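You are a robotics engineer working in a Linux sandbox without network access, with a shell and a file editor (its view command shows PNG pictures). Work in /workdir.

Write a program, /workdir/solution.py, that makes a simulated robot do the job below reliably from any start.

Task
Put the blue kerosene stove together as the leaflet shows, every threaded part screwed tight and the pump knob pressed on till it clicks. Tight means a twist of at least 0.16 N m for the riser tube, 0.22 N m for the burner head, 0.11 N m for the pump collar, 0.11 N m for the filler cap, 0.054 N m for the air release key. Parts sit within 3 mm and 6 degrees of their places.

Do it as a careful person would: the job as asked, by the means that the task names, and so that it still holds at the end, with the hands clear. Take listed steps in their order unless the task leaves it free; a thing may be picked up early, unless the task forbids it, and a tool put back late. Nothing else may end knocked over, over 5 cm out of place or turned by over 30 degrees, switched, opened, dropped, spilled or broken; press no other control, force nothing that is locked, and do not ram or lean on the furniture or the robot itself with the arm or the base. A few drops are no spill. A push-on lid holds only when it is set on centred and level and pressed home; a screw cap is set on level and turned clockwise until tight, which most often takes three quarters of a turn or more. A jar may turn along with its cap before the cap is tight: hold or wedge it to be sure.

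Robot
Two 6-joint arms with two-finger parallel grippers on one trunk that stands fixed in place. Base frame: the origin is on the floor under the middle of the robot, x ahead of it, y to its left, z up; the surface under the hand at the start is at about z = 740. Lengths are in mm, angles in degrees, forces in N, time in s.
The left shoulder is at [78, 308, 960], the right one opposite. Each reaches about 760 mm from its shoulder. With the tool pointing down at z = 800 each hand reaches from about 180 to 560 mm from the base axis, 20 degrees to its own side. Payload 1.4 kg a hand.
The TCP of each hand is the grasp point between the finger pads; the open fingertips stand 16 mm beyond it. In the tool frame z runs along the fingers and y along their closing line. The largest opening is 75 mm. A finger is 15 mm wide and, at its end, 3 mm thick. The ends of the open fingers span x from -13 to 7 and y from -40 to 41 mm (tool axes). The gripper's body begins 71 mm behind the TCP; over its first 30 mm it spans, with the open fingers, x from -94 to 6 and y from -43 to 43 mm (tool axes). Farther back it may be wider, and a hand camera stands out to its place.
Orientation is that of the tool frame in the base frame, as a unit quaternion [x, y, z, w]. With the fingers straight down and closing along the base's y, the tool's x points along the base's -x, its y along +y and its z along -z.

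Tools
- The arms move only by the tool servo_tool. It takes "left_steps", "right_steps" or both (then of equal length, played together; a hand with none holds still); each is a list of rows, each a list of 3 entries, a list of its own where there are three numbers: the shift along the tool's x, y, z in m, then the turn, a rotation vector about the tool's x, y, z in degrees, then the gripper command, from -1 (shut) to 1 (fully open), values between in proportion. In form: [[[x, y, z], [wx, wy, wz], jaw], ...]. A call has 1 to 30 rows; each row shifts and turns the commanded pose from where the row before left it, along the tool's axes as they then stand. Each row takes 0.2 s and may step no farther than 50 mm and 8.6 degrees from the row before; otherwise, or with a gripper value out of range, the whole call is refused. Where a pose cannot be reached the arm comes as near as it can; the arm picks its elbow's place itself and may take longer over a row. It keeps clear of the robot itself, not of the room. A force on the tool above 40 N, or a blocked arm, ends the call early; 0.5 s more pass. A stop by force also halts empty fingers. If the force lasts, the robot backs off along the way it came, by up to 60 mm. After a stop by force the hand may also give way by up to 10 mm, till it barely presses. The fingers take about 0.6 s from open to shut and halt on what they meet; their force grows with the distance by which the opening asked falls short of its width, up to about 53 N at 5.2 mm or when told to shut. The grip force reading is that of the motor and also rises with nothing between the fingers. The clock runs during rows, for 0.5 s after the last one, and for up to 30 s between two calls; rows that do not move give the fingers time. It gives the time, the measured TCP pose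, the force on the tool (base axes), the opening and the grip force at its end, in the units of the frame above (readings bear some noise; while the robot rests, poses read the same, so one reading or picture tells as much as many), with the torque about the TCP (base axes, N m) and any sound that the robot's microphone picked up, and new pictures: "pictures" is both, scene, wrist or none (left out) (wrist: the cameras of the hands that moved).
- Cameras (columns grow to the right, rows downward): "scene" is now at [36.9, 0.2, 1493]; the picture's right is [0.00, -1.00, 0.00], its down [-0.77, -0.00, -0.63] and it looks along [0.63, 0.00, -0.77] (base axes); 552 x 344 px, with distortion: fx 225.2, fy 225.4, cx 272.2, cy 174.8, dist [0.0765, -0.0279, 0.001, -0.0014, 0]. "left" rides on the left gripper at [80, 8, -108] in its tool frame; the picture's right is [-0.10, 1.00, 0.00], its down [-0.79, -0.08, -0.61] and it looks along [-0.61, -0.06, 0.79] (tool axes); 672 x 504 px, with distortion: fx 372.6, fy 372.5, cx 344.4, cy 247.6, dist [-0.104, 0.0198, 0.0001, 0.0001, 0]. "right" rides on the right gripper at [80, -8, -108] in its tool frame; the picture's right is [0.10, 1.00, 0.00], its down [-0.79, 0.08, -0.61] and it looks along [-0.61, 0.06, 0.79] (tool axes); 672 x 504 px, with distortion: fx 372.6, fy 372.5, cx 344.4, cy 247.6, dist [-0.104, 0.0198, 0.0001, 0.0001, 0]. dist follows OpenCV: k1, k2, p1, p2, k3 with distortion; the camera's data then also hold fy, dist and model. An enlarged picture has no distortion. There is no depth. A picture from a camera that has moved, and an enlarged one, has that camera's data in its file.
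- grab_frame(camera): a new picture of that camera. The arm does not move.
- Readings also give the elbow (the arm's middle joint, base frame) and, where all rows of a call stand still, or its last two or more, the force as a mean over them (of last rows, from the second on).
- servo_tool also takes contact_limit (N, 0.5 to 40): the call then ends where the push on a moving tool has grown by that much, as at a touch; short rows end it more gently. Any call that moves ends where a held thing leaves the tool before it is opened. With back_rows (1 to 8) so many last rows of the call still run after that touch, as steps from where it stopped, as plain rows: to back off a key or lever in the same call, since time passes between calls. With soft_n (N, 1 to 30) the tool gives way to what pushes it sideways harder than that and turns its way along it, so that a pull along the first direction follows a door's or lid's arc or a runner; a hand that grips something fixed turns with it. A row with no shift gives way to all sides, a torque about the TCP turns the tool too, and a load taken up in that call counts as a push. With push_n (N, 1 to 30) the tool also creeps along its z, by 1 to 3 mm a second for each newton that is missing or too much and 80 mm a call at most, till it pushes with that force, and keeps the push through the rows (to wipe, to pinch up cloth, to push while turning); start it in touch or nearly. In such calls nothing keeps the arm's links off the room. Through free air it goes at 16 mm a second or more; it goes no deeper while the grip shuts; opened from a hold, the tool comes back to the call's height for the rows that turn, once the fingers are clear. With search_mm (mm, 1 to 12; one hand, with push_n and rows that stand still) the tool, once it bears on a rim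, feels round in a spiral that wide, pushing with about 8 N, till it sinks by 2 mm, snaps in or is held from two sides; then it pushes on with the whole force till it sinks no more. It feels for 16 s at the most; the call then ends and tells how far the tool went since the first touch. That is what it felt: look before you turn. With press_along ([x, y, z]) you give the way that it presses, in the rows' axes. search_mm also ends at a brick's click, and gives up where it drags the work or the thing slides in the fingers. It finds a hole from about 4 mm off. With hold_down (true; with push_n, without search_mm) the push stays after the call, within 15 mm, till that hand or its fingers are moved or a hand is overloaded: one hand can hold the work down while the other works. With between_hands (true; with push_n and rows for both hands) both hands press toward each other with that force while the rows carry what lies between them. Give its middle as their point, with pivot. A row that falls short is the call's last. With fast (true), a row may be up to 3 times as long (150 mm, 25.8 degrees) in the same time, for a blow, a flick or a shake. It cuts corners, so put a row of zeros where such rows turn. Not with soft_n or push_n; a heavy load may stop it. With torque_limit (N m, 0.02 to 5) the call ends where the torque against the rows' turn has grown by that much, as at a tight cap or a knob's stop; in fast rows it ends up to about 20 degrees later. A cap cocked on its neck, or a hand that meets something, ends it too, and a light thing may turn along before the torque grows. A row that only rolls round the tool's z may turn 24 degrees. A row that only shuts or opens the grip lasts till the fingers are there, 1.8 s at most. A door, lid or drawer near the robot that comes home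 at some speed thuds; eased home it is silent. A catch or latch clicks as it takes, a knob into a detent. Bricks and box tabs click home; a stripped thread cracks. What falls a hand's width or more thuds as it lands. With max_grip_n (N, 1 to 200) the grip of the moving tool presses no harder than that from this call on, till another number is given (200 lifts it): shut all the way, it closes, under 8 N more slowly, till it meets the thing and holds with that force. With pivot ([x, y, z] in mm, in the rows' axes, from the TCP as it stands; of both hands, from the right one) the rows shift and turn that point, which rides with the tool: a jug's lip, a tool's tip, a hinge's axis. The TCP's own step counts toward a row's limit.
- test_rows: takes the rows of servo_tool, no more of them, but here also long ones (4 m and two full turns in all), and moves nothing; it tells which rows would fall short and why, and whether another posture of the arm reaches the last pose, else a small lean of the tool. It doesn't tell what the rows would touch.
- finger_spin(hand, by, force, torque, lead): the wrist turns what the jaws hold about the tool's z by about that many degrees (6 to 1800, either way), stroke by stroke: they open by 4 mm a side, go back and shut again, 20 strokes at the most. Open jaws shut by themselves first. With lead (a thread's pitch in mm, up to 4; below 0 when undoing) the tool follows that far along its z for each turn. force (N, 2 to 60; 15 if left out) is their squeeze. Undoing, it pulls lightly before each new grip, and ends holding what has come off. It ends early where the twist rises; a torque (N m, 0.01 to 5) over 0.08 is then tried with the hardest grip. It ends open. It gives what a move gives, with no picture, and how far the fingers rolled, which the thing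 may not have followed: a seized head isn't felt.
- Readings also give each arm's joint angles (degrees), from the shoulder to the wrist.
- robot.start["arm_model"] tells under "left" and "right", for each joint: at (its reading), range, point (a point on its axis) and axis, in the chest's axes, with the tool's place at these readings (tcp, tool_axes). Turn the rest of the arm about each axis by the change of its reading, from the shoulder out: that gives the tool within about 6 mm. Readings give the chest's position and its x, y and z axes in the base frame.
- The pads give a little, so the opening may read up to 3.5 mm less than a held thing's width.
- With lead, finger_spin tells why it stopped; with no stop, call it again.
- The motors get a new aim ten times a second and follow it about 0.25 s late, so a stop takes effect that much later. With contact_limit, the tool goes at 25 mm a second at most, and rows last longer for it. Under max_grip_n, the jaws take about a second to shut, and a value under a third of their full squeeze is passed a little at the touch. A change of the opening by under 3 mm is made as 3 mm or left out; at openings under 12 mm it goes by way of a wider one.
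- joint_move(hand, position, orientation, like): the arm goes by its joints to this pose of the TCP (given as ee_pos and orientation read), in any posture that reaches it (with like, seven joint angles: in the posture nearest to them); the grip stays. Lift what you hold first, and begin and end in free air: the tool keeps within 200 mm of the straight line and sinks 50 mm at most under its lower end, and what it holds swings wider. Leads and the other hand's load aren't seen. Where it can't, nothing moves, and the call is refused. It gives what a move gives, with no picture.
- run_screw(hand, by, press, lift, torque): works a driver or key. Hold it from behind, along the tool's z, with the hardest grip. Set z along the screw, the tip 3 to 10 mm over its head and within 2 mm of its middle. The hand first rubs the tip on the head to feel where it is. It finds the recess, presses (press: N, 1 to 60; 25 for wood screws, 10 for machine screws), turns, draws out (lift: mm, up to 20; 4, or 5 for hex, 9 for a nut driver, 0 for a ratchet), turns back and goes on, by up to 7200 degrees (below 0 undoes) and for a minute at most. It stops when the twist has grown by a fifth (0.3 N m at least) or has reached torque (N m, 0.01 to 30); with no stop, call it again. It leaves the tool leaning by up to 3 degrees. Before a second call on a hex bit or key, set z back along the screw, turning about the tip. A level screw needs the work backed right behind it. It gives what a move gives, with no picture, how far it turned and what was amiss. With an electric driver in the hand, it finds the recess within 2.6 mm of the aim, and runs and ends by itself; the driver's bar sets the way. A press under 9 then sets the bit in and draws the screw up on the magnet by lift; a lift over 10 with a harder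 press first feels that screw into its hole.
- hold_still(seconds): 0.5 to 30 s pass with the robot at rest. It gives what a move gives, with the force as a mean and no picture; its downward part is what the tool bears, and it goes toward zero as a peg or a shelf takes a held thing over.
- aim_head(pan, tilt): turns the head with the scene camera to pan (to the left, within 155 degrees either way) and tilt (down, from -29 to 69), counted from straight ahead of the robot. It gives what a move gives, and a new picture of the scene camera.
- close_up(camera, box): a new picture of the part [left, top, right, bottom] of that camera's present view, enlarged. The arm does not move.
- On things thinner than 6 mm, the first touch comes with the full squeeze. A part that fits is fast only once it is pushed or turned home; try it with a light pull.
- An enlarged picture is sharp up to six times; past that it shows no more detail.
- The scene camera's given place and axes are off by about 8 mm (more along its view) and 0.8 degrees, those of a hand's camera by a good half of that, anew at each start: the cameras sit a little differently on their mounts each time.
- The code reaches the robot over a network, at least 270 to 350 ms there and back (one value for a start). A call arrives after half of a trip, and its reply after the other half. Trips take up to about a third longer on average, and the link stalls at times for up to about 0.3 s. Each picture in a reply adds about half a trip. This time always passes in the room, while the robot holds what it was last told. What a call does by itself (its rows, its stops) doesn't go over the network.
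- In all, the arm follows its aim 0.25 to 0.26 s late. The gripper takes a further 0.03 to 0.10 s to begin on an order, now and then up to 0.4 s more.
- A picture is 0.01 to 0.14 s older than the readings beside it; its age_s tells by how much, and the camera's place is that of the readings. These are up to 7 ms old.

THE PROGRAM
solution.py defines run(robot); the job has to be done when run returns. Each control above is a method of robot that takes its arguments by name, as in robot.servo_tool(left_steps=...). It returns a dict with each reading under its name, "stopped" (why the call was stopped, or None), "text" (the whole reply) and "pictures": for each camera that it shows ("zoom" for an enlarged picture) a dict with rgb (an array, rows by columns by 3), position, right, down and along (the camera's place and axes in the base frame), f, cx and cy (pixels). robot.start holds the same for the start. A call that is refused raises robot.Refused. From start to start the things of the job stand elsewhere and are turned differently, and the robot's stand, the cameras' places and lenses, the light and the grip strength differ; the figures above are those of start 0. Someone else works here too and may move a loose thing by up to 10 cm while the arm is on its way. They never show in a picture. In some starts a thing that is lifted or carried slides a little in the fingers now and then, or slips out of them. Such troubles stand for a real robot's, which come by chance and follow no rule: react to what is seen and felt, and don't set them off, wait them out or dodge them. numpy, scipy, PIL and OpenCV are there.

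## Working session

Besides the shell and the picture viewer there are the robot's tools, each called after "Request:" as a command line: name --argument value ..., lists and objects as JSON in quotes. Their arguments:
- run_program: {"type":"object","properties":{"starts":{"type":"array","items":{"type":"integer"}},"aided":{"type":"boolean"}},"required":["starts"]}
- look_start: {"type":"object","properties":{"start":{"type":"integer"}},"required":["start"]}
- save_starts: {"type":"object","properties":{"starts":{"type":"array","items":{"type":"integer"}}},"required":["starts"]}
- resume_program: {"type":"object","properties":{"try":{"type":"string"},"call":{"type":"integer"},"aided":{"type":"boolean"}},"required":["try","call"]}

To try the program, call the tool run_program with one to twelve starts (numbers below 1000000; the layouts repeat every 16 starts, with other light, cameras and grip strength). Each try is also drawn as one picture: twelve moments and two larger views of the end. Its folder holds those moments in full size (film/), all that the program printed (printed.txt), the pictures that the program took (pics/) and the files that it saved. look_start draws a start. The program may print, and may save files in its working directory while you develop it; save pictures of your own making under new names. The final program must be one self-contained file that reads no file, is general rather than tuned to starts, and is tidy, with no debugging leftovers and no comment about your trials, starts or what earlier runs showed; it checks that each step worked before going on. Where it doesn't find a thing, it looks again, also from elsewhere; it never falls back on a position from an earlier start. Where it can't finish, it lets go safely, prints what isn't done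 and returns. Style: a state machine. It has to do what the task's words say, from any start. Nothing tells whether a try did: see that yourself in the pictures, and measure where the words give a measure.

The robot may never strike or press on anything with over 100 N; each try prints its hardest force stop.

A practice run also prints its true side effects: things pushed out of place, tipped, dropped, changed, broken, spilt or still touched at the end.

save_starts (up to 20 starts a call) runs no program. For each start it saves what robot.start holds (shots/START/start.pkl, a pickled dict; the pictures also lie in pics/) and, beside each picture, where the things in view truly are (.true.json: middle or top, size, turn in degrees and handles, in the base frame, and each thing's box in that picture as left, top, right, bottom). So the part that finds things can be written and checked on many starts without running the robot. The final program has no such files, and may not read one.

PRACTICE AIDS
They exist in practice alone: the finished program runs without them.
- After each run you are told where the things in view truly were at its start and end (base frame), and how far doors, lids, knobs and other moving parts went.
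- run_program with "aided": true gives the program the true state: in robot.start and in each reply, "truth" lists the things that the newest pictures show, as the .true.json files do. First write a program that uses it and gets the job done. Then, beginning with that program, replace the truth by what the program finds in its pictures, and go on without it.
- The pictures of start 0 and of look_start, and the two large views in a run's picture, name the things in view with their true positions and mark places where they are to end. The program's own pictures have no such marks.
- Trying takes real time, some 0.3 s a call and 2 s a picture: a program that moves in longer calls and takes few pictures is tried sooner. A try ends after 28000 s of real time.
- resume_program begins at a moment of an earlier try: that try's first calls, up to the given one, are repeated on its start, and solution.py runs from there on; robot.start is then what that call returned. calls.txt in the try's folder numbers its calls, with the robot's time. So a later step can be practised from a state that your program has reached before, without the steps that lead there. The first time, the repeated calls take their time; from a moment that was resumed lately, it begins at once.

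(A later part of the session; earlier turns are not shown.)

```bash
cd /workdir && wc -l src/*.py && cat src/a_geom.py src/b_vision.py
```

```text
    96 src/a_geom.py
   325 src/b_vision.py
   239 src/c_models.py
   132 src/c_search.py
    56 src/d_chain.py
   181 src/e_arm.py
    51 src/f_belief.py
   215 src/g_bench.py
   239 src/h_hand.py
   209 src/i_plans.py
   145 src/j_skills.py
   345 src/k_fitting.py
   309 src/l_job.py
  2542 total
import math
from functools import cached_property, lru_cache

import cv2
import numpy as np
from scipy.linalg import block_diag
from scipy.spatial.transform import Rotation
from devtap import DEV  # dev


# ---------------------------------------------------------------------------
# Rigid-body helpers (millimetres; degrees unless a name says otherwise)
# ---------------------------------------------------------------------------

UP = np.array([0.0, 0.0, 1.0])
TOOL_DOWN = np.diag([-1.0, 1.0, -1.0])


def vec(*values):
    return np.array(values, float)


def norm(v):
    return float(np.linalg.norm(v))


def unit(v):
    return v / (np.linalg.norm(v, axis=-1, keepdims=True) + 1e-12)


def wrap(angle, period=360.0):
    return (angle + period / 2) % period - period / 2


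def heading(v):
    return math.degrees(math.atan2(v[1], v[0]))


def toward(angle):
    return vec(math.cos(math.radians(angle)), math.sin(math.radians(angle)), 0)


def turn(rotation_vector):
    return cv2.Rodrigues(np.radians(np.asarray(rotation_vector, float)))[0]


def turn_of(matrix):
    return np.degrees(Rotation.from_matrix(matrix).as_rotvec())


def pose(position=(0, 0, 0), rotation=None):
    matrix = np.eye(4)
    matrix[:3, 3] = position
    if rotation is not None:
        matrix[:3, :3] = rotation
    return matrix


def flat_pose(position, yaw=0.0):
    return pose(position, turn([0, 0, yaw]))


def inverse(frame):
    return pose(-frame[:3, :3].T @ frame[:3, 3], frame[:3, :3].T)


def apply(frame, points):
    return np.asarray(points, float) @ frame[:3, :3].T + frame[:3, 3]


def shifted(frame, offset):
    return pose(frame[:3, 3] + offset, frame[:3, :3])


def nudged(frame, twist, centre=None):
    """The frame moved by twist (shift, rotation vector), turning about centre."""
    centre = frame[:3, 3] if centre is None else centre
    rotation = turn(twist[3:])
    return pose(centre + twist[:3] + rotation @ (frame[:3, 3] - centre), rotation @ frame[:3, :3])


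def twist_between(start, end):
    return np.r_[end[:3, 3] - start[:3, 3], turn_of(end[:3, :3] @ start[:3, :3].T)]


def yaw_of(frame):
    return heading(frame[:3, 0])


def lean_of(frame):
    return math.degrees(math.acos(np.clip(frame[2, 2], -1, 1)))


def tool_axes(yaw, pitch=0.0, roll=0.0):
    """Fingers down, looking along yaw, then tipped forward by pitch and rolled."""
    return turn([0, 0, yaw]) @ turn([0, -pitch, 0]) @ TOOL_DOWN @ turn([0, 0, roll])
from a_geom import *


# ---------------------------------------------------------------------------
# Pictures, solid models, and fitting the edges of a model to a picture
# ---------------------------------------------------------------------------

NOTHING, WOOD, BLUE, BRASS, STEEL, MIRROR, BLACK, RED, GREY, HOLE, DARK_WOOD = range(11)
# By material, how its tone (log red/green, log green/blue, log brightness) differs from the table's.
TONES = np.array([(np.nan, np.nan, np.nan), (0, 0, 0), (-0.8, -0.75, -0.1), (0, 0.5, 0), (-0.22, -0.25, 0.3),
                  (np.nan, np.nan, np.nan), (-0.18, -0.22, -0.9), (0.9, -0.15, -0.1), (-0.22, -0.26, -0.6),
                  (np.nan, np.nan, -1.8), (0.07, -0.09, -0.5)])
TONE_WEIGHTS = vec(1, 1, 0.05)


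def tones_of(colours):
    red, green, blue = np.moveaxis(np.log(colours + 4), -1, 0)
    return np.stack([red - green, green - blue, (red + green + blue) / 3], -1)


def ramp(values, low, high):
    return np.clip((values - low) / (high - low), 0, 1)


def sample(image, pixels):
    grid = np.asarray(pixels, np.float32).reshape(len(pixels), -1, 2)
    found = cv2.remap(image, grid, None, cv2.INTER_LINEAR, borderMode=cv2.BORDER_REPLICATE)
    return found.reshape(np.shape(pixels)[:-1] + image.shape[2:])


class View:
    """A picture with its lens; frame is the camera's pose (x right, y down, z along)."""

    def __init__(self, picture):
        self.rgb = picture['rgb']
        self.height, self.width = self.rgb.shape[:2]
        self.focal = vec(picture['f'], picture.get('fy', picture['f']))
        self.centre = vec(picture['cx'] - 0.5, picture['cy'] - 0.5)
        self.lens = np.array(picture.get('dist', np.zeros(5)), float)
        axes = np.c_[picture['right'], picture['down'], picture['along']]
        self.told = pose(picture['position'], Rotation.from_matrix(axes).as_matrix())
        self.frame = self.told
        self.gripper = []
        self.smooth = cv2.GaussianBlur(self.rgb.astype(np.float32), (0, 0), 0.8)

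    @property
    def eye(self):
        return self.frame[:3, 3]

    def project(self, points):
        local = (np.asarray(points, float) - self.eye) @ self.frame[:3, :3]
        depth = np.maximum(local[..., 2], 1.0)
        x, y = local[..., 0] / depth, local[..., 1] / depth
        k1, k2, p1, p2, _ = self.lens
        r2 = np.minimum(x * x + y * y, 2.6)
        gain = 1 + k1 * r2 + k2 * r2 * r2
        bent = np.stack([x * gain + 2 * p1 * x * y + p2 * (r2 + 2 * x * x),
                         y * gain + 2 * p2 * x * y + p1 * (r2 + 2 * y * y)], -1)
        return bent * self.focal + self.centre

    def rays(self, pixels):
        flat = ((np.asarray(pixels, float) - self.centre) / self.focal).reshape(-1, 1, 2)
        if self.lens.any():
            flat = cv2.undistortPoints(flat, np.eye(3), self.lens)
        flat = flat.reshape(-1, 2)
        return unit(np.c_[flat, np.ones(len(flat))]) @ self.frame[:3, :3].T

    def on_level(self, pixels, height):
        rays = self.rays(pixels)
        return self.eye + rays * ((height - self.eye[2]) / np.minimum(rays[:, 2], -1e-3))[:, None]

    def holds(self, pixels, border=0):
        return ((pixels >= border) & (pixels <= vec(self.width, self.height) - 1 - border)).all(-1)

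    @cached_property
    def likeness(self):
        """By material, how much each pixel looks like it."""
        tones = tones_of(self.smooth)
        table = tones[::3, ::3][(abs(tones[::3, ::3, :2] - (0.3, 0.35)) < (0.18, 0.2)).all(-1)]
        tones -= np.median(table, 0) if len(table) > 200 else vec(0.23, 0.28, 4.5)
        redder, yellower, brighter = np.moveaxis(tones, -1, 0)
        brass, blue = ramp(yellower + 0.2 * np.maximum(brighter, 0), 0.15, 0.3), ramp(-redder - yellower, 0.8, 1.05)
        red = ramp(redder, 0.35, 0.6) * (1 - brass)
        plain = ramp(-redder - yellower, 0.1, 0.22) * (1 - blue)
        return {WOOD: ramp(-np.hypot(redder, yellower), -0.13, -0.06), BRASS: brass, BLUE: blue, RED: red,
                BLACK: plain * ramp(-brighter, -0.1, 0.3), STEEL: plain * ramp(brighter, -0.5, -0.1),
                DARK_WOOD: ramp(redder - yellower, 0.03, 0.08) * (1 - red) * ramp(-brighter, -0.3, 0),
                HOLE: ramp(-brighter, 0.1, 0.6)}


def spread(length, step):
    count = max(int(length / step), 1)
    return (np.arange(count) + 0.5) / count


class Lathe:
    """A turned shape about an upright axis. The profile (r, z) runs from the bottom outward, up and inward."""

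    def __init__(self, profile, material, at=(0, 0, 0), rims=None):
        self.profile, self.material, self.at = np.array(profile, float), material, vec(*at)
        self.rims = range(len(profile)) if rims is None else rims
        low, high = self.profile[:, 1].min(), self.profile[:, 1].max()
        self.middle = self.at + UP * (low + high) / 2
        self.reach = math.hypot(self.profile[:, 0].max(), (high - low) / 2)
        self.corners = self.at + [r * toward(angle) + z * UP for r, z in profile for angle in range(0, 360, 30)]

    def edges(self, eye, step):
        """Points and directions of the rims and of the outline seen from eye."""
        eye = eye - self.at
        points, tangents = [np.zeros((0, 3))], [np.zeros((0, 3))]
        for r, z in self.profile[list(self.rims)]:
            if r > 0:
                angle = 2 * np.pi * spread(max(2 * np.pi * r, 16 * step), step)
                points.append(np.c_[r * np.cos(angle), r * np.sin(angle), np.full(len(angle), z)])
                tangents.append(np.c_[-np.sin(angle), np.cos(angle), 0 * angle])
        for (r0, z0), (r1, z1) in zip(self.profile, self.profile[1:]):
            if z1 - z0 < 1.5:
                continue
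            cosine = (r0 + (r1 - r0) * (eye[2] - z0) / (z1 - z0)) / max(math.hypot(*eye[:2]), 1e-6)
            for side in (-1, 1) if abs(cosine) < 1 else ():
                outward = toward(heading(eye) + side * math.degrees(math.acos(cosine)))
                start, run = outward * r0 + UP * z0, outward * (r1 - r0) + UP * (z1 - z0)
                along = spread(norm(run), step)
                points.append(start + along[:, None] * run)
                tangents.append(np.tile(unit(run), (len(along), 1)))
        return np.concatenate(points) + self.at, np.concatenate(tangents)

    def depth(self, eye, rays):
        eye = eye - self.at
        square, mixed, start = (rays[:, :2] ** 2).sum(1), rays[:, :2] @ eye[:2], eye[:2] @ eye[:2]
        nearest = np.full(len(rays), np.inf)
        for (r0, z0), (r1, z1) in zip(self.profile, self.profile[1:]):
            if abs(z1 - z0) < 1e-6:
                t = (z0 - eye[2]) / rays[:, 2]
                r2 = start + 2 * mixed * t + square * t * t
                trials = [(t, (r2 >= min(r0, r1) ** 2) & (r2 <= max(r0, r1) ** 2))]
            else:
                slope = (r1 - r0) / (z1 - z0)
                base, growth = r0 + slope * (eye[2] - z0), slope * rays[:, 2]
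                a, b = square - growth ** 2, mixed - base * growth
                root = np.sqrt(b * b - a * (start - base ** 2))
                trials = [(t, abs(eye[2] + t * rays[:, 2] - (z0 + z1) / 2) <= abs(z1 - z0) / 2)
                          for t in ((-b - root) / a, (-b + root) / a)]
            for t, hit in trials:
                nearest = np.where(hit & (t > 0) & (t < nearest), t, nearest)
        return nearest


class Loft:
    """A convex shape with flat faces between two rings of corners, anticlockwise seen from the top."""

    def __init__(self, bottom, top, material, uprights=True):
        self.bottom, self.top = np.array(bottom, float), np.array(top, float)
        self.material, self.uprights = material, uprights
        sides = unit(np.cross(np.roll(self.top, -1, 0) - self.top, self.top - self.bottom))
        axis = unit(np.cross(self.top, np.roll(self.top, -1, 0)).sum(0))
        self.normals = np.vstack([sides, axis, -axis])
        self.offsets = np.r_[(sides * self.top).sum(1), self.top[0] @ axis, -self.bottom[0] @ axis]
        self.corners = np.vstack([self.bottom, self.top])
        self.middle = self.corners.mean(0)
        self.reach = np.linalg.norm(self.corners - self.middle, axis=1).max()

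    def edges(self, eye, step):
        lines = [(ring[i - 1], ring[i]) for ring in (self.bottom, self.top) for i in range(len(ring))]
        lines += list(zip(self.bottom, self.top)) if self.uprights else []
        points, tangents = [], []
        for start, end in lines:
            along = spread(norm(end - start), step)
            points.append(start + along[:, None] * (end - start))
            tangents.append(np.tile(unit(end - start), (len(along), 1)))
        return np.concatenate(points), np.concatenate(tangents)

    def depth(self, eye, rays):
        closing = rays @ self.normals.T
        t = (self.offsets - self.normals @ eye) / closing
        enter, leave = np.where(closing < 0, t, 0).max(1), np.where(closing >= 0, t, np.inf).min(1)
        return np.where(enter < leave, enter, np.inf)


class Moved:
    """A shape in another pose."""

    def __init__(self, shape, frame):
        self.shape, self.frame, self.back = shape, frame, inverse(frame)
        self.material, self.middle, self.reach = shape.material, apply(frame, shape.middle), shape.reach
        self.corners = apply(frame, shape.corners)

    def edges(self, eye, step):
        points, tangents = self.shape.edges(apply(self.back, eye), step)
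        return apply(self.frame, points), tangents @ self.back[:3, :3]

    def depth(self, eye, rays):
        return self.shape.depth(apply(self.back, eye), rays @ self.frame[:3, :3])


def rectangle(x, y, z):
    return [(x[0], y[0], z), (x[1], y[0], z), (x[1], y[1], z), (x[0], y[1], z)]


def prism(outline, low, high, material, frame=np.eye(4), uprights=True):
    rings = (apply(frame, [(x, y, z) for x, y, *_ in outline]) for z in (low, high))
    return Loft(*rings, material, uprights)


def block(x, y, z, material, frame=np.eye(4)):
    return prism(rectangle(x, y, 0), z[0], z[1], material, frame)


def cast(scene, eye, rays, table):
    """Depth and material of what the rays meet first; scene is a list of (shapes, frame)."""
    with np.errstate(all='ignore'):
        depth = np.where(rays[:, 2] < 0, (table - eye[2]) / rays[:, 2], np.inf)
        material = np.where(np.isfinite(depth), WOOD, NOTHING)
        for shapes, frame in scene:
            local_eye, local_rays = apply(inverse(frame), eye), rays @ frame[:3, :3]
            for shape in shapes:
                gap = shape.middle - local_eye
                near = np.flatnonzero(gap @ gap - (local_rays @ gap) ** 2 <= shape.reach ** 2)
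                if len(near):
                    found = shape.depth(local_eye, local_rays[near])
                    closer = found < depth[near]
                    depth[near[closer]], material[near[closer]] = found[closer], shape.material
    return depth, material


class Edges:
    """The visible edge points of a body in one view, with how strongly the picture shows an edge beside each."""

    def __init__(self, view, shapes, frame, others, table, span, spacing=5.0):
        self.view = view
        eye = apply(inverse(frame), view.eye)
        parts = [s.edges(eye, max(spacing * norm(s.middle - eye) / view.focal[0], 0.3)) for s in shapes]
        local, tangents = (np.concatenate(column) for column in zip(*parts))
        points, tangents = apply(frame, local), tangents @ frame[:3, :3].T
        pixels = view.project(points)
        index = np.flatnonzero(view.holds(pixels, 3) & ((points - view.eye) @ view.frame[:3, 2] > 20))
        scene = [(shapes, frame)] + others
        sight = points[index] - view.eye
        depth, _ = cast(scene, view.eye, unit(sight), table - 0.5)
        self.index = index = index[depth > np.linalg.norm(sight, axis=1) - 0.5]
        self.local, self.pixels = local[index], pixels[index]
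        along = unit(view.project(points[index] + 0.2 * tangents[index]) - self.pixels)
        self.normals = np.c_[-along[:, 1], along[:, 0]]
        self.offsets = np.arange(-span, span + 0.01, 0.5 if span <= 8 else 1.0)
        self.strength = np.zeros((len(index), len(self.offsets)))
        self.outline = np.zeros(len(index), bool)
        if len(index):
            before, after = (cast(scene, view.eye, view.rays(self.pixels + side * self.normals), table)[1]
                             for side in (-1.5, 1.5))
            self.measure(along, before, after)

    def measure(self, along, before, after):
        line = self.pixels[:, None] + self.offsets[:, None] * self.normals[:, None]
        colours = sum(sample(self.view.smooth, line + shift * along[:, None]) for shift in (-1.5, 0, 1.5)) / 3
        step = self.offsets[1] - self.offsets[0]
        light = np.linalg.norm(colours, axis=2).mean(1, keepdims=True) + 25
        change = np.linalg.norm(np.gradient(colours, step, axis=1), axis=2) / light
        expected = np.nan_to_num(TONES[after] - TONES[before])
        contrast = expected ** 2 @ TONE_WEIGHTS
        self.outline = contrast > 0.02
        share = (np.gradient(tones_of(colours), step, axis=1) * (expected * TONE_WEIGHTS)[:, None]).sum(2)
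        share = np.maximum(share, 0) / np.maximum(contrast, 0.02)[:, None]
        directed = np.maximum(np.cbrt(change * share ** 2) * 0.7, 0.35 * change)
        self.strength = np.where(self.outline[:, None], directed, 0.5 * change)
        self.strength *= self.view.holds(line, 1)

    def shift(self, frame):
        """How far the points of the body at frame have moved across their edges, in pixels."""
        return ((self.view.project(apply(frame, self.local)) - self.pixels) * self.normals).sum(1)

    def targets(self, shift, blur):
        """Where each edge lies in the picture, looking about blur pixels around shift, and the trust in it."""
        window = np.exp(-0.5 * ((self.offsets - shift[:, None]) / blur) ** 2)
        peak = (self.strength * window).argmax(1)
        near = np.exp(-0.5 * ((self.offsets - self.offsets[peak, None]) / 1.5) ** 2) * self.strength ** 3 + 1e-15
        target = (near * self.offsets).sum(1) / near.sum(1)
        height = self.strength[np.arange(len(peak)), peak]
        return target, height ** 2 / (height ** 2 + 0.04 ** 2) * np.exp(-0.5 * ((target - shift) / blur) ** 2)


class Fit:
    """Result of fitting a body: its frame, and how well each freedom is known.

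    Support is the share of its outline that the pictures show, clarity the mean trust in all its edges.
    """

    def __init__(self, frame, information, trust, outline):
        self.frame, self.information = frame, information
        self.support = (trust[outline] > 0.25).sum() / max(outline.sum(), 1)
        self.clarity = trust.sum() / max(len(trust), 1)
        self.count, self.trust, self.outline = outline.sum(), trust, outline  # dev


def fit_body(views, shapes, frame, doubt, reach, table, others=(), centre=None):
    """Move a body till its edges lie on those in the views.

    doubt holds the spread of the six freedoms about the first guess, reach is how far off it may be (mm).
    """
    first = frame
    centre = frame[:3, 3] if centre is None else centre
    prior = np.diag(1 / np.maximum(np.array(doubt, float), 1e-3) ** 2) if np.ndim(doubt) == 1 else np.linalg.inv(doubt)
    scales = [view.focal[0] / norm(centre - view.eye) for view in views]
    steps = [nudged(np.eye(4), 0.01 * axis, centre) for axis in np.eye(6)]
    while True:
        last = reach * max(scales) < 5
        blurs = [max(reach * scale * 0.6, 2.0) for scale in scales]
        sets = [Edges(view, shapes, frame, list(others), table, min(2.2 * blur + 1, 70), 5 if last else 7)
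                for view, blur in zip(views, blurs)]
        for narrowing in (1.0, 0.85, 0.7, 0.6, 0.6):
            information, pull, trusts = np.zeros((6, 6)), np.zeros(6), [np.zeros(0)]
            for edges, blur in zip(sets, blurs):
                if not len(edges.pixels):
                    continue
                shift = edges.shift(frame)
                target, trust = edges.targets(shift, blur * narrowing)
                slopes = np.array([edges.shift(step @ frame) - shift for step in steps]).T / 0.01
                weight = trust * np.where(edges.outline, 1.0, 0.4) / (blur * narrowing) ** 2
                information += slopes.T @ (slopes * weight[:, None])
                pull += slopes.T @ (weight * (target - shift))
                trusts.append(trust)
            gone = twist_between(pose(centre), frame @ inverse(first) @ pose(centre))
            frame = nudged(frame, np.linalg.solve(information + prior, pull - prior @ gone), centre)
        if last:
            return Fit(frame, information, np.concatenate(trusts), np.concatenate([edges.outline for edges in sets]))
        reach *= 0.4
```

```bash
cd /workdir && cat src/c_models.py src/c_search.py
```

```text
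from b_vision import *


# ---------------------------------------------------------------------------
# Models of the gripper, the stove and its parts
# ---------------------------------------------------------------------------

TABLE = 740.0


def finger_shapes(width):
    shapes = []
    for side in (1, -1):
        rings = [rectangle(x, sorted(side * (width / 2 + y) for y in across), z)
                 for z, x, across in ((15.5, (-7, 5.6), (0, 2.8)), (-2.7, (-21.6, 3.4), (0.1, 6.6)),
                                      (-45, (-58.8, 6.2), (2.5, 20.3)))]
        shapes += [Loft(rings[1], rings[0], GREY), Loft(rings[2], rings[1], GREY)]
    return shapes


def gripper_shapes(width):
    bases = [Loft(rectangle((-94, 7), sorted((side * (width / 2 + 2), side * (width / 2 + 28))), -62),
                  rectangle((-59, 7), sorted((side * (width / 2 + 2), side * (width / 2 + 21))), -45), GREY)
             for side in (1, -1)]
    return finger_shapes(width) + bases + [block((-94, 8), (-width / 2 - 30, width / 2 + 30), (-110, -58), GREY)]


def hole(radius, at):
    return Lathe([(radius, 0), (radius, 0.02), (0, 0.02)], HOLE, at, rims=[1])


DRUM = vec(164.3, 0, 0)
NECK = vec(164.3, -30.2, 118.0)
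BARREL = vec(164.3, 30.2, 122.0)
SOCKETS = [flat_pose(77.6 * toward(angle) + UP * 43.2, angle) for angle in (60, 180, 300)]


def tank_shapes():
    corner = math.degrees(math.acos((94 - 66.3) / DRUM[0]))
    outline = [94 * toward(a) for a in np.linspace(corner, 360 - corner, 50)]
    outline += [DRUM + 66.3 * toward(a) for a in np.linspace(-corner, corner, 34)]
    pipe = [3.95 * toward(a) for a in np.arange(22.5, 360, 45)]
    shapes = [prism(outline, 7, 9.4, BLUE, uprights=False),
              Lathe([(59.8, 9.4), (59.8, 103.4), (61.7, 103.4), (61.7, 104), (0, 104)], BLUE, DRUM, rims=[3]),
              Lathe([(13.6, 9.4), (13.6, 30.7), (2.8, 30.7), (2.8, 39), (0, 39)], BRASS, rims=[0, 1]),
              prism(pipe, 12.6, 105, BRASS, pose((0, 0, 20.6), turn([0, 90, 0]))),
              Lathe([(10.25, -14), (10.25, 0), (0, 0)], BRASS, NECK),
              hole(7.5, NECK),
              Lathe([(11.05, -18), (11.05, 0), (0, 0)], BRASS, BARREL),
              hole(7.6, BARREL)]
    for socket in SOCKETS:
        shapes += [block((-8.37, 8.37), (-7.39, 7.39), (-33.8, 0), BLUE, socket),
                   block((-4.84, 4.84), (-3.84, 3.84), (0, 0.02), HOLE, socket)]
    return shapes


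def hexagon(across, z):
    return [across / math.sqrt(3) * toward(angle) + UP * z for angle in range(30, 390, 60)]


def holds(point, width, yaws=range(0, 360, 15)):
    return [(flat_pose(point, yaw), width) for yaw in yaws]


class Kind:
    """A sort of part; period is the turn after which it looks the same, falls are the angles at which it can lie.

    Its holds (frame, width) are places where the fingers can close on it, along the frame's y.
    Its posts (x, y, z, radius) are upright cylinders that stand for it in checks of clearance.
    """

    def __init__(self, name, shapes, radius, height, holds=(), period=0, posts=None, middle=None, falls=()):
        self.name, self.shapes, self.radius, self.height = name, shapes, radius, height
        self.holds, self.period = holds, period
        self.posts = np.array([(0, 0, 0, radius), (0, 0, height, radius)] if posts is None else posts, float)
        self.material = shapes[0].material
        self.middle = UP * height / 2 if middle is None else vec(*middle)
        self.reach = max(norm(shape.middle - self.middle) + shape.reach for shape in shapes)
        self.corners = np.vstack([shape.corners for shape in shapes])
        self.upright, self.rest, self.angle = self, np.eye(4), 0
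        self.ways = [self] + [Toppled(self, angle) for angle in falls]

    def grounded(self, rotation):
        """The pose in which the part, turned so, touches the ground, with its middle over the origin."""
        frame = pose(rotation=rotation) @ pose(-self.middle)
        return shifted(frame, -apply(frame, self.corners)[:, 2].min() * UP)


class Toppled(Kind):
    """A sort of part as it lies when it has fallen over toward x; rest is the upright sort's pose in it."""

    def __init__(self, upright, angle):
        hold, width = upright.holds[-1]
        rest = upright.grounded(turn([0, angle, 0]) @ hold[:3, :3].T)
        waist = np.maximum(apply(rest, hold[:3, 3]), (-np.inf, -np.inf, 10.5))
        ways = holds(waist, width) if angle == 180 else holds(waist, width, (0, 180))
        super().__init__(upright.name, [Moved(shape, rest) for shape in upright.shapes], upright.radius,
                         apply(rest, upright.corners)[:, 2].max(), ways, 360 * (angle != 180), posts_at(upright, rest))
        self.upright, self.rest, self.angle = upright, rest, abs(angle)


def posts_at(kind, frame):
    posts = np.c_[apply(frame, kind.posts[:, :3]), kind.posts[:, 3]]
    posts[:, 2] += posts[:, 3] * math.sin(math.radians(lean_of(frame)))
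    return posts


def bored(radius, depth):
    """The start of a profile with a bore from below."""
    return [(0, depth), (radius, depth), (radius, 0)]


RISER = Kind('riser tube', [
    Lathe(bored(3, 9) + [(13.15, 0), (13.15, 5.8), (9, 10), (9, 18.8)], BRASS, rims=[2, 3, 4]),
    Loft(hexagon(25.4, 18.8), hexagon(25.4, 37), BRASS), Loft(hexagon(25.4, 37), hexagon(20.8, 39.1), BRASS, False),
    Lathe([(10, 39.1), (10, 45), (3.85, 45), (3.85, 56.2), (3, 57), (0, 57)], BRASS, rims=[1, 2, 4])],
    14.7, 57, holds(26 * UP, 25.4, range(30, 390, 60)), 60,
    [(0, 0, 0, 14), (0, 0, 22, 14), (0, 0, 45, 14), (0, 0, 57, 4)], falls=[90])
CUP = Kind('priming cup', [
    Lathe([(4.4, 0), (20, 0), (25, 7.3), (25, 12.8), (23, 12.8), (20.7, 2.6), (4.4, 2.6), (4.4, 0)], BRASS,
          rims=range(7))], 25, 13, holds(10.5 * UP, 50), falls=[180])
HEAD = Kind('burner head', [
    Lathe(bored(4, 9) + [(12, 0), (12, 20), (24.1, 24.6), (25.1, 33.6), (25.1, 40.4), (21.4, 40.4), (21.4, 33.8),
                         (6, 33.8), (6, 44.9), (4.5, 45.9), (0, 45.9)], BRASS, rims=[2, 3, 5, 6, 7, 8, 10, 12])],
    25.1, 46, holds(35 * UP, 50.2), posts=[(0, 0, 0, 25), (0, 0, 40.3, 25), (0, 0, 46, 6)], falls=[64, 165])
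INNER_CAP = Kind('inner burner cap', [
    Lathe([(10.8, 15.6), (9.3, 18), (0, 18)], STEEL, rims=[0]), Lathe([(10.8, 0), (10.8, 15.6)], MIRROR, rims=[0]),
    Lathe(bored(8, 15) + [(10.8, 0)], STEEL, rims=[2])], 10.7, 18, holds(15 * UP, 21.4), falls=[90, 180])
OUTER_CAP = Kind('outer burner cap', [
    Lathe([(0, 24), (18.5, 24), (18.5, 1.3), (20.5, 1.3), (20.7, 25.4), (20.1, 26.8), (0, 26.8)], BLACK, rims=[1, 2, 3, 5])],
    20.7, 28, holds(19 * UP, 41.4), falls=[90, 180])
LEG = Kind('leg', [
    block((-4.9, 4.9), (-3.8, 3.8), (0, 154.5), BLACK), block((-31.6, -4.9), (-3.8, 3.8), (135, 144), BLACK)],
    6, 154.5, holds(135 * UP, 7.6, (0, 180)) + holds((-13.35, 0, 139.5), 36.5, (90, 270)), 360,
    [(0, 0, z, 6) for z in range(0, 150, 14)] + [(0, 0, 154.5, 6)] + [(x, 0, 144, 5.5) for x in (-10, -19, -28)],
    falls=[90, -90])
RING = Kind('pot ring', [Lathe([(42.5, 0), (70, 0), (70, 4), (42.5, 4), (42.5, 0)], BLACK)]
            + [block((44, 68), (-3.5, 3.5), (4, 20), BLACK, flat_pose((0, 0, 0), angle)) for angle in range(0, 360, 90)],
            70, 20, [hold for a in range(0, 360, 90) for hold in holds(56 * toward(a) + 14 * UP, 24, (a - 90, a + 90))],
            90, [(*56 * toward(a)[:2], 4 if a % 90 else 20, 14) for a in range(0, 360, 10)])
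FILLER_CAP = Kind('filler cap', [
    Lathe(bored(10.5, 12) + [(16.5, 0), (16.5, 16.8), (3, 16.8), (3, 23.3), (2, 24), (0, 24)], BRASS, rims=[1, 2, 3, 4, 7])],
    16.5, 24, holds(11.5 * UP, 33), posts=[(0, 0, 0, 16.5), (0, 0, 17, 16.5), (0, 0, 24, 3)], falls=[90, 154])
KEY = Kind('air release key', [
    Lathe(bored(3.2, 7) + [(7.4, 0), (7.4, 9.5), (0, 9.5)], BRASS, rims=[2, 3, 4]),
    block((-11.6, 11.6), (-2.1, 2.1), (10.3, 22), BRASS)],
    12, 22, holds(23.8 * UP, 4.2, (0, 180)) + holds(16 * UP, 23.2, (90, 270)), 180, falls=[90, 113])
PLUNGER = Kind('pump plunger', [
    Lathe([(0, 0.5), (7.65, 0.5), (7.65, 14.7), (0, 14.7)], DARK_WOOD),
    Lathe([(2.5, 14.7), (2.5, 100), (0, 100)], MIRROR, rims=[1])], 7.65, 100, holds(86 * UP, 5.4),
    posts=[(0, 0, 0, 7.65), (0, 0, 14.7, 7.65)] + [(0, 0, z, 3) for z in range(20, 101, 10)], falls=[93])
COLLAR = Kind('pump collar', [
    Lathe(bored(11.3, 11) + [(16, 0), (16, 14.5), (15.6, 15), (0, 15)], BRASS, rims=[1, 2, 3, 4]),
    hole(3.65, (0, 0, 15)), hole(3.65, (0, 0, 10.9))], 16, 15, holds(11.5 * UP, 32), falls=[90, 180])
KNOB = Kind('pump knob', [
    Lathe([(0, 0), (5.1, 0), (12.9, 7.7), (12.9, 20), (11.3, 22), (0, 22)], RED, rims=[1, 2, 3, 4]),
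    hole(2.8, (0, 0, -0.1))], 12.9, 22, holds(14 * UP, 25.8), falls=[45, 90, 180])
RACK = Kind('rack', [
    block((-100, 100), (-29.7, 54.5), (0, 8.1), DARK_WOOD), block((-100, 100), (-15.8, 16), (8.1, 37.3), DARK_WOOD),
    hole(7.75, (75, 0, 37.3))], 110, 37.3, period=360,
    posts=[(x, 0, 37.3, 20) for x in range(-88, 89, 22)] + [(x, y, 8.1, 26) for x in range(-80, 81, 32) for y in (-8, 33)])
RACK_LEGS = [flat_pose((x, 0, 9), -90) for x in (25, -25, -75)]
RACK_PLUNGER = pose((75, 0, 10))
TANK = Kind('tank', tank_shapes(), 165, 122, period=360, middle=(70, 0, 40), posts=[
    (0, 0, 9.4, 94), (82, 0, 9.4, 80), (*DRUM[:2], 9.4, 66.3), (*DRUM[:2], 104, 61.7), (*NECK, 10.3), (*BARREL, 11),
    (0, 0, 30.7, 13.6), (0, 0, 39, 4)] + [(*socket[:3, 3], 10) for socket in SOCKETS]
    + [(x, 0, 24.6, 6) for x in range(20, 105, 10)])


def loaded_rack(legs):
    shapes = RACK.shapes + [Moved(shape, frame) for frame in legs for shape in LEG.shapes]
    return Kind('rack', shapes, 110, 100 if legs else 37, period=360)


class Thing:
    """A part and where it is thought to be: on its own, or at local in what carries it."""

    def __init__(self, kind, local, carrier=None, known=True):
        self.kind, self.local, self.carrier = kind, local, carrier
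        self.known, self.fallen = known, False

    @property
    def frame(self):
        return self.local if self.carrier is None else self.carrier.frame @ self.local

    @property
    def place(self):
        return self.frame[:3, 3]

    @property
    def middle(self):
        return apply(self.frame, self.kind.middle)

    @property
    def posts(self):
        return posts_at(self.kind, self.frame)

    def set(self, frame, kind=None):
        self.kind, self.local, self.carrier, self.known = kind or self.kind, frame, None, True

    def lay(self, frame):
        """It is let go in this pose on the table, and falls into the nearest way of resting."""
        kind = min(self.kind.ways, key=lambda way: abs(way.angle - lean_of(frame)))
        place = apply(frame, self.kind.middle)
        self.set(standing([*place[:2], heading(frame[:3, 2 if kind.angle else 0])]), kind)

    def lose(self):
        self.local, self.kind, self.carrier = pose(self.middle), self.kind.upright, None
        self.known, self.fallen = False, True


def standing(place, floor=TABLE):
    return flat_pose((place[0], place[1], floor), place[2])


@lru_cache(maxsize=None)
def hull_points(width):
    """Points on the outside of the gripper and its camera, about 10 mm apart where they may come near things."""
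    points = []
    for z in np.r_[15.5, 8, np.arange(-2.7, -57, -9)]:
        back = np.interp(-z, [-15.5, 2.7, 45, 57], [-7, -21.6, -58.8, -75])
        outer = np.interp(-z, [-15.5, 2.7, 45, 57], [2.8, 6.6, 20.3, 26])
        for x in np.linspace(back, 5.6, int((5.6 - back) / 10) + 2):
            points += [(x, side * (width / 2 + y), z) for side in (1, -1) for y in (0, outer)]
    across = max(width / 2 + 29, 46)
    points += [(x, y, -60) for x in np.linspace(-94, 7, 8) for y in np.linspace(-across, across, 9)]
    points += [(x, y, z) for x in (-94, -44, 7) for y in (-44, 0, 44) for z in (-85, -110, -140, -175)]
    camera = ((40, -90), (40, -125), (66, -95), (91, -97), (108, -120), (84, -138))
    points += [(x, y, z) for x, z in camera for y in (-24, 0, 24)]
    return np.array(points)


def gap_between(points, posts):
    """The least distance from points (x, y, z, radius) to posts; below zero where they overlap."""
    if not len(posts):
        return 1e3
    side = np.hypot(points[:, None, 0] - posts[:, 0], points[:, None, 1] - posts[:, 1]) - posts[:, 3] - points[:, 3:]
    over = points[:, None, 2] - posts[:, 2]
    return float((np.hypot(np.maximum(side, 0), np.maximum(over, 0)) + np.minimum(np.maximum(side, over), 0)).min())
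from c_models import *


# ---------------------------------------------------------------------------
# Searching a picture for loose parts
# ---------------------------------------------------------------------------

FLOORS = TABLE + vec(0, 9.4, 104)
GOOD_MATCH = 0.6


class Match(Thing):
    """A place where a picture may show a kind of part."""

    def __init__(self, kind, frame, quality):
        super().__init__(kind, frame)
        self.quality = quality


def ranked(matches):
    return sorted(matches, key=lambda match: -match.quality)


def pixel_grid(middle, count, step):
    line = np.arange(-count, count + 1) * step
    return np.stack(np.meshgrid(line + middle[0], line + middle[1]), -1)


class Search:
    """Looks for the shapes of parts among the colours of a view, leaving out what the bodies in hidden cover.

    A part that has fallen may also lie on the tank.
    """

    def __init__(self, view, hidden, on_tank=False):
        self.view, self.hidden, self.grounds = view, hidden, (WOOD, BLUE) if on_tank else (WOOD,)
        pixels = np.stack(np.meshgrid(np.arange(2, view.width, 4), np.arange(2, view.height, 4)), -1)
        material = cast(hidden, view.eye, view.rays(pixels), TABLE)[1].reshape(pixels.shape[:2])
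        clear = cv2.erode(np.isin(material, self.grounds).astype(np.float32), np.ones((3, 3)))
        self.clear = cv2.resize(clear, (view.width, view.height))
        self.clear[[0, -1]] = self.clear[:, [0, -1]] = 0

    def spots(self, kind):
        """Places on the ground where a patch of the kind's colour shows, and how wide each patch is."""
        view = self.view
        mask = (view.likeness[kind.material] * self.clear > 0.5).astype(np.uint8)
        _, _, boxes, middles = cv2.connectedComponentsWithStats(cv2.morphologyEx(mask, cv2.MORPH_CLOSE, np.ones((3, 3))))
        for box, pixel in zip(boxes[1:], middles[1:]):
            floor = TABLE
            if BLUE in self.grounds and box[4] > 20:
                ray = view.rays(pixel)
                behind = view.eye[2] + cast(self.hidden, view.eye, ray, TABLE)[0][0] * ray[0, 2]
                floor = FLOORS[np.argmin(abs(FLOORS - behind))]
            point = view.on_level(pixel, floor + kind.middle[2])[0]
            scale = norm(point - view.eye) / view.focal[0]
            if box[4] * scale ** 2 > 0.3 * kind.radius ** 2 and max(box[2:4]) * scale < 6 * kind.reach + 120:
                yield point - UP * kind.middle[2], max(box[2:4]) * scale

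    def shows(self, thing):
        """Whether the thing would be in plain sight where it is thought to be."""
        middle, radius = thing.middle, thing.kind.radius
        points = middle + [0.7 * radius * toward(angle) for angle in range(0, 360, 45)]
        steep = unit(self.view.eye - middle)[2] > 0.55 and (middle - self.view.eye) @ self.view.frame[:3, 2] > 40
        return steep and sample(self.clear, self.view.project(points)).mean() > 0.8

    def match(self, kind, frame, span):
        """The best match of the kind within span of frame."""
        view, middle = self.view, apply(frame, kind.middle)
        centre, scale = view.project(middle), view.focal[0] / ((middle - view.eye) @ view.frame[:3, 2])
        step = kind.reach * scale / 22
        inner, outer = pixel_grid(centre, 28, step), pixel_grid(centre, 29 + int(span * scale / step), step)
        drawn = cast([(kind.shapes, frame)], view.eye, view.rays(inner), TABLE - 0.5)[1].reshape(inner.shape[:2])
        body = (drawn > WOOD).astype(np.float32)
        margin = 3 if step > 0.8 else 5
        ring = cv2.dilate(body, np.ones((margin + 4,) * 2)) - cv2.dilate(body, np.ones((margin,) * 2))
        clear = sample(self.clear, outer)

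        def total(mask, material=None):
            image = clear if material is None else sample(view.likeness[material], outer) * clear
            return cv2.matchTemplate(image, mask.astype(np.float32), cv2.TM_CCORR)
        shown = {material: total(drawn == material) for material in set(np.unique(drawn)) & set(view.likeness) - {WOOD}}
        weights = {material: (np.maximum(area, 0) + 1) ** -0.5 for material, area in shown.items()}
        filled = sum(total(drawn == material, material) * weights[material] for material in shown)
        filled = filled / (sum(shown[material] * weights[material] for material in shown) + 0.1)
        around, ground = total(ring) + 1, sum(total(ring, material) for material in self.grounds)
        spilt = (0.6 * total(ring, kind.material) + 0.4 * (around - ground)) / around
        share = total(body) / (body.sum() + 1)
        quality = (filled - spilt) * (0.85 + 0.15 * share) * (share > 0.45)
        best = np.array(np.unravel_index(quality.argmax(), quality.shape))
        found = view.on_level(centre + (best[::-1] - (len(quality) - 1) / 2) * step, middle[2])[0]
        return Match(kind, shifted(frame, found - middle), quality.max())

    def closest(self, kind, place, span, yaw=None):
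        """The best match about a place, near that yaw or at any."""
        step = 5 if kind.reach > 5 * kind.radius else 15
        yaws = np.arange(0, max(kind.period, 1), step) if yaw is None else [yaw]
        best = ranked(self.match(kind, flat_pose(place, yaw) @ pose(-kind.middle * (1, 1, 0)), span) for yaw in yaws)[0]
        for spread in (0.4 * step, 0.2 * step) if kind.period else (0,):
            trials = [best.frame @ flat_pose((0, 0, 0), yaw) for yaw in {-spread, 0, spread}]
            best = ranked(self.match(kind, trial, 0.2 * kind.reach) for trial in trials)[0]
        return best

    def candidates(self, kinds, near=None, within=150.0):
        """Matches of these kinds, the best first."""
        return ranked(self.closest(kind, place, max(width / 2 - kind.radius, 0) + 0.5 * kind.reach)
                      for kind in kinds for place, width in self.spots(kind)
                      if (near is None or norm((place - near)[:2]) < within + width / 2) and 150 < place[0] < 950)


def distinct(matches):
    """The best few matches, each at a place of its own."""
    kept = []
    for match in ranked(matches):
        if all(norm(match.middle - other.middle) > 18 for other in kept):
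            kept.append(match)
    return kept[:3]


def share_out(offers, eye, taken=()):
    """From offers (part, matches), the best choice of at most one match per part, no two on the same patch."""
    if not offers:
        return 0.0, {}
    (part, matches), rest = offers[0], offers[1:]
    best = share_out(rest, eye, taken)
    for match in matches:
        middle, radius = match.middle, match.kind.radius
        if match.quality > GOOD_MATCH and all(norm(np.cross(middle - other, unit(middle - eye))) > 0.6 * (radius + size)
                                              for other, size in taken):
            worth, chosen = share_out(rest, eye, (*taken, (middle, radius)))
            if worth + match.quality - 0.3 > best[0]:
                best = worth + match.quality - 0.3, {**chosen, part: match}
    return best
```

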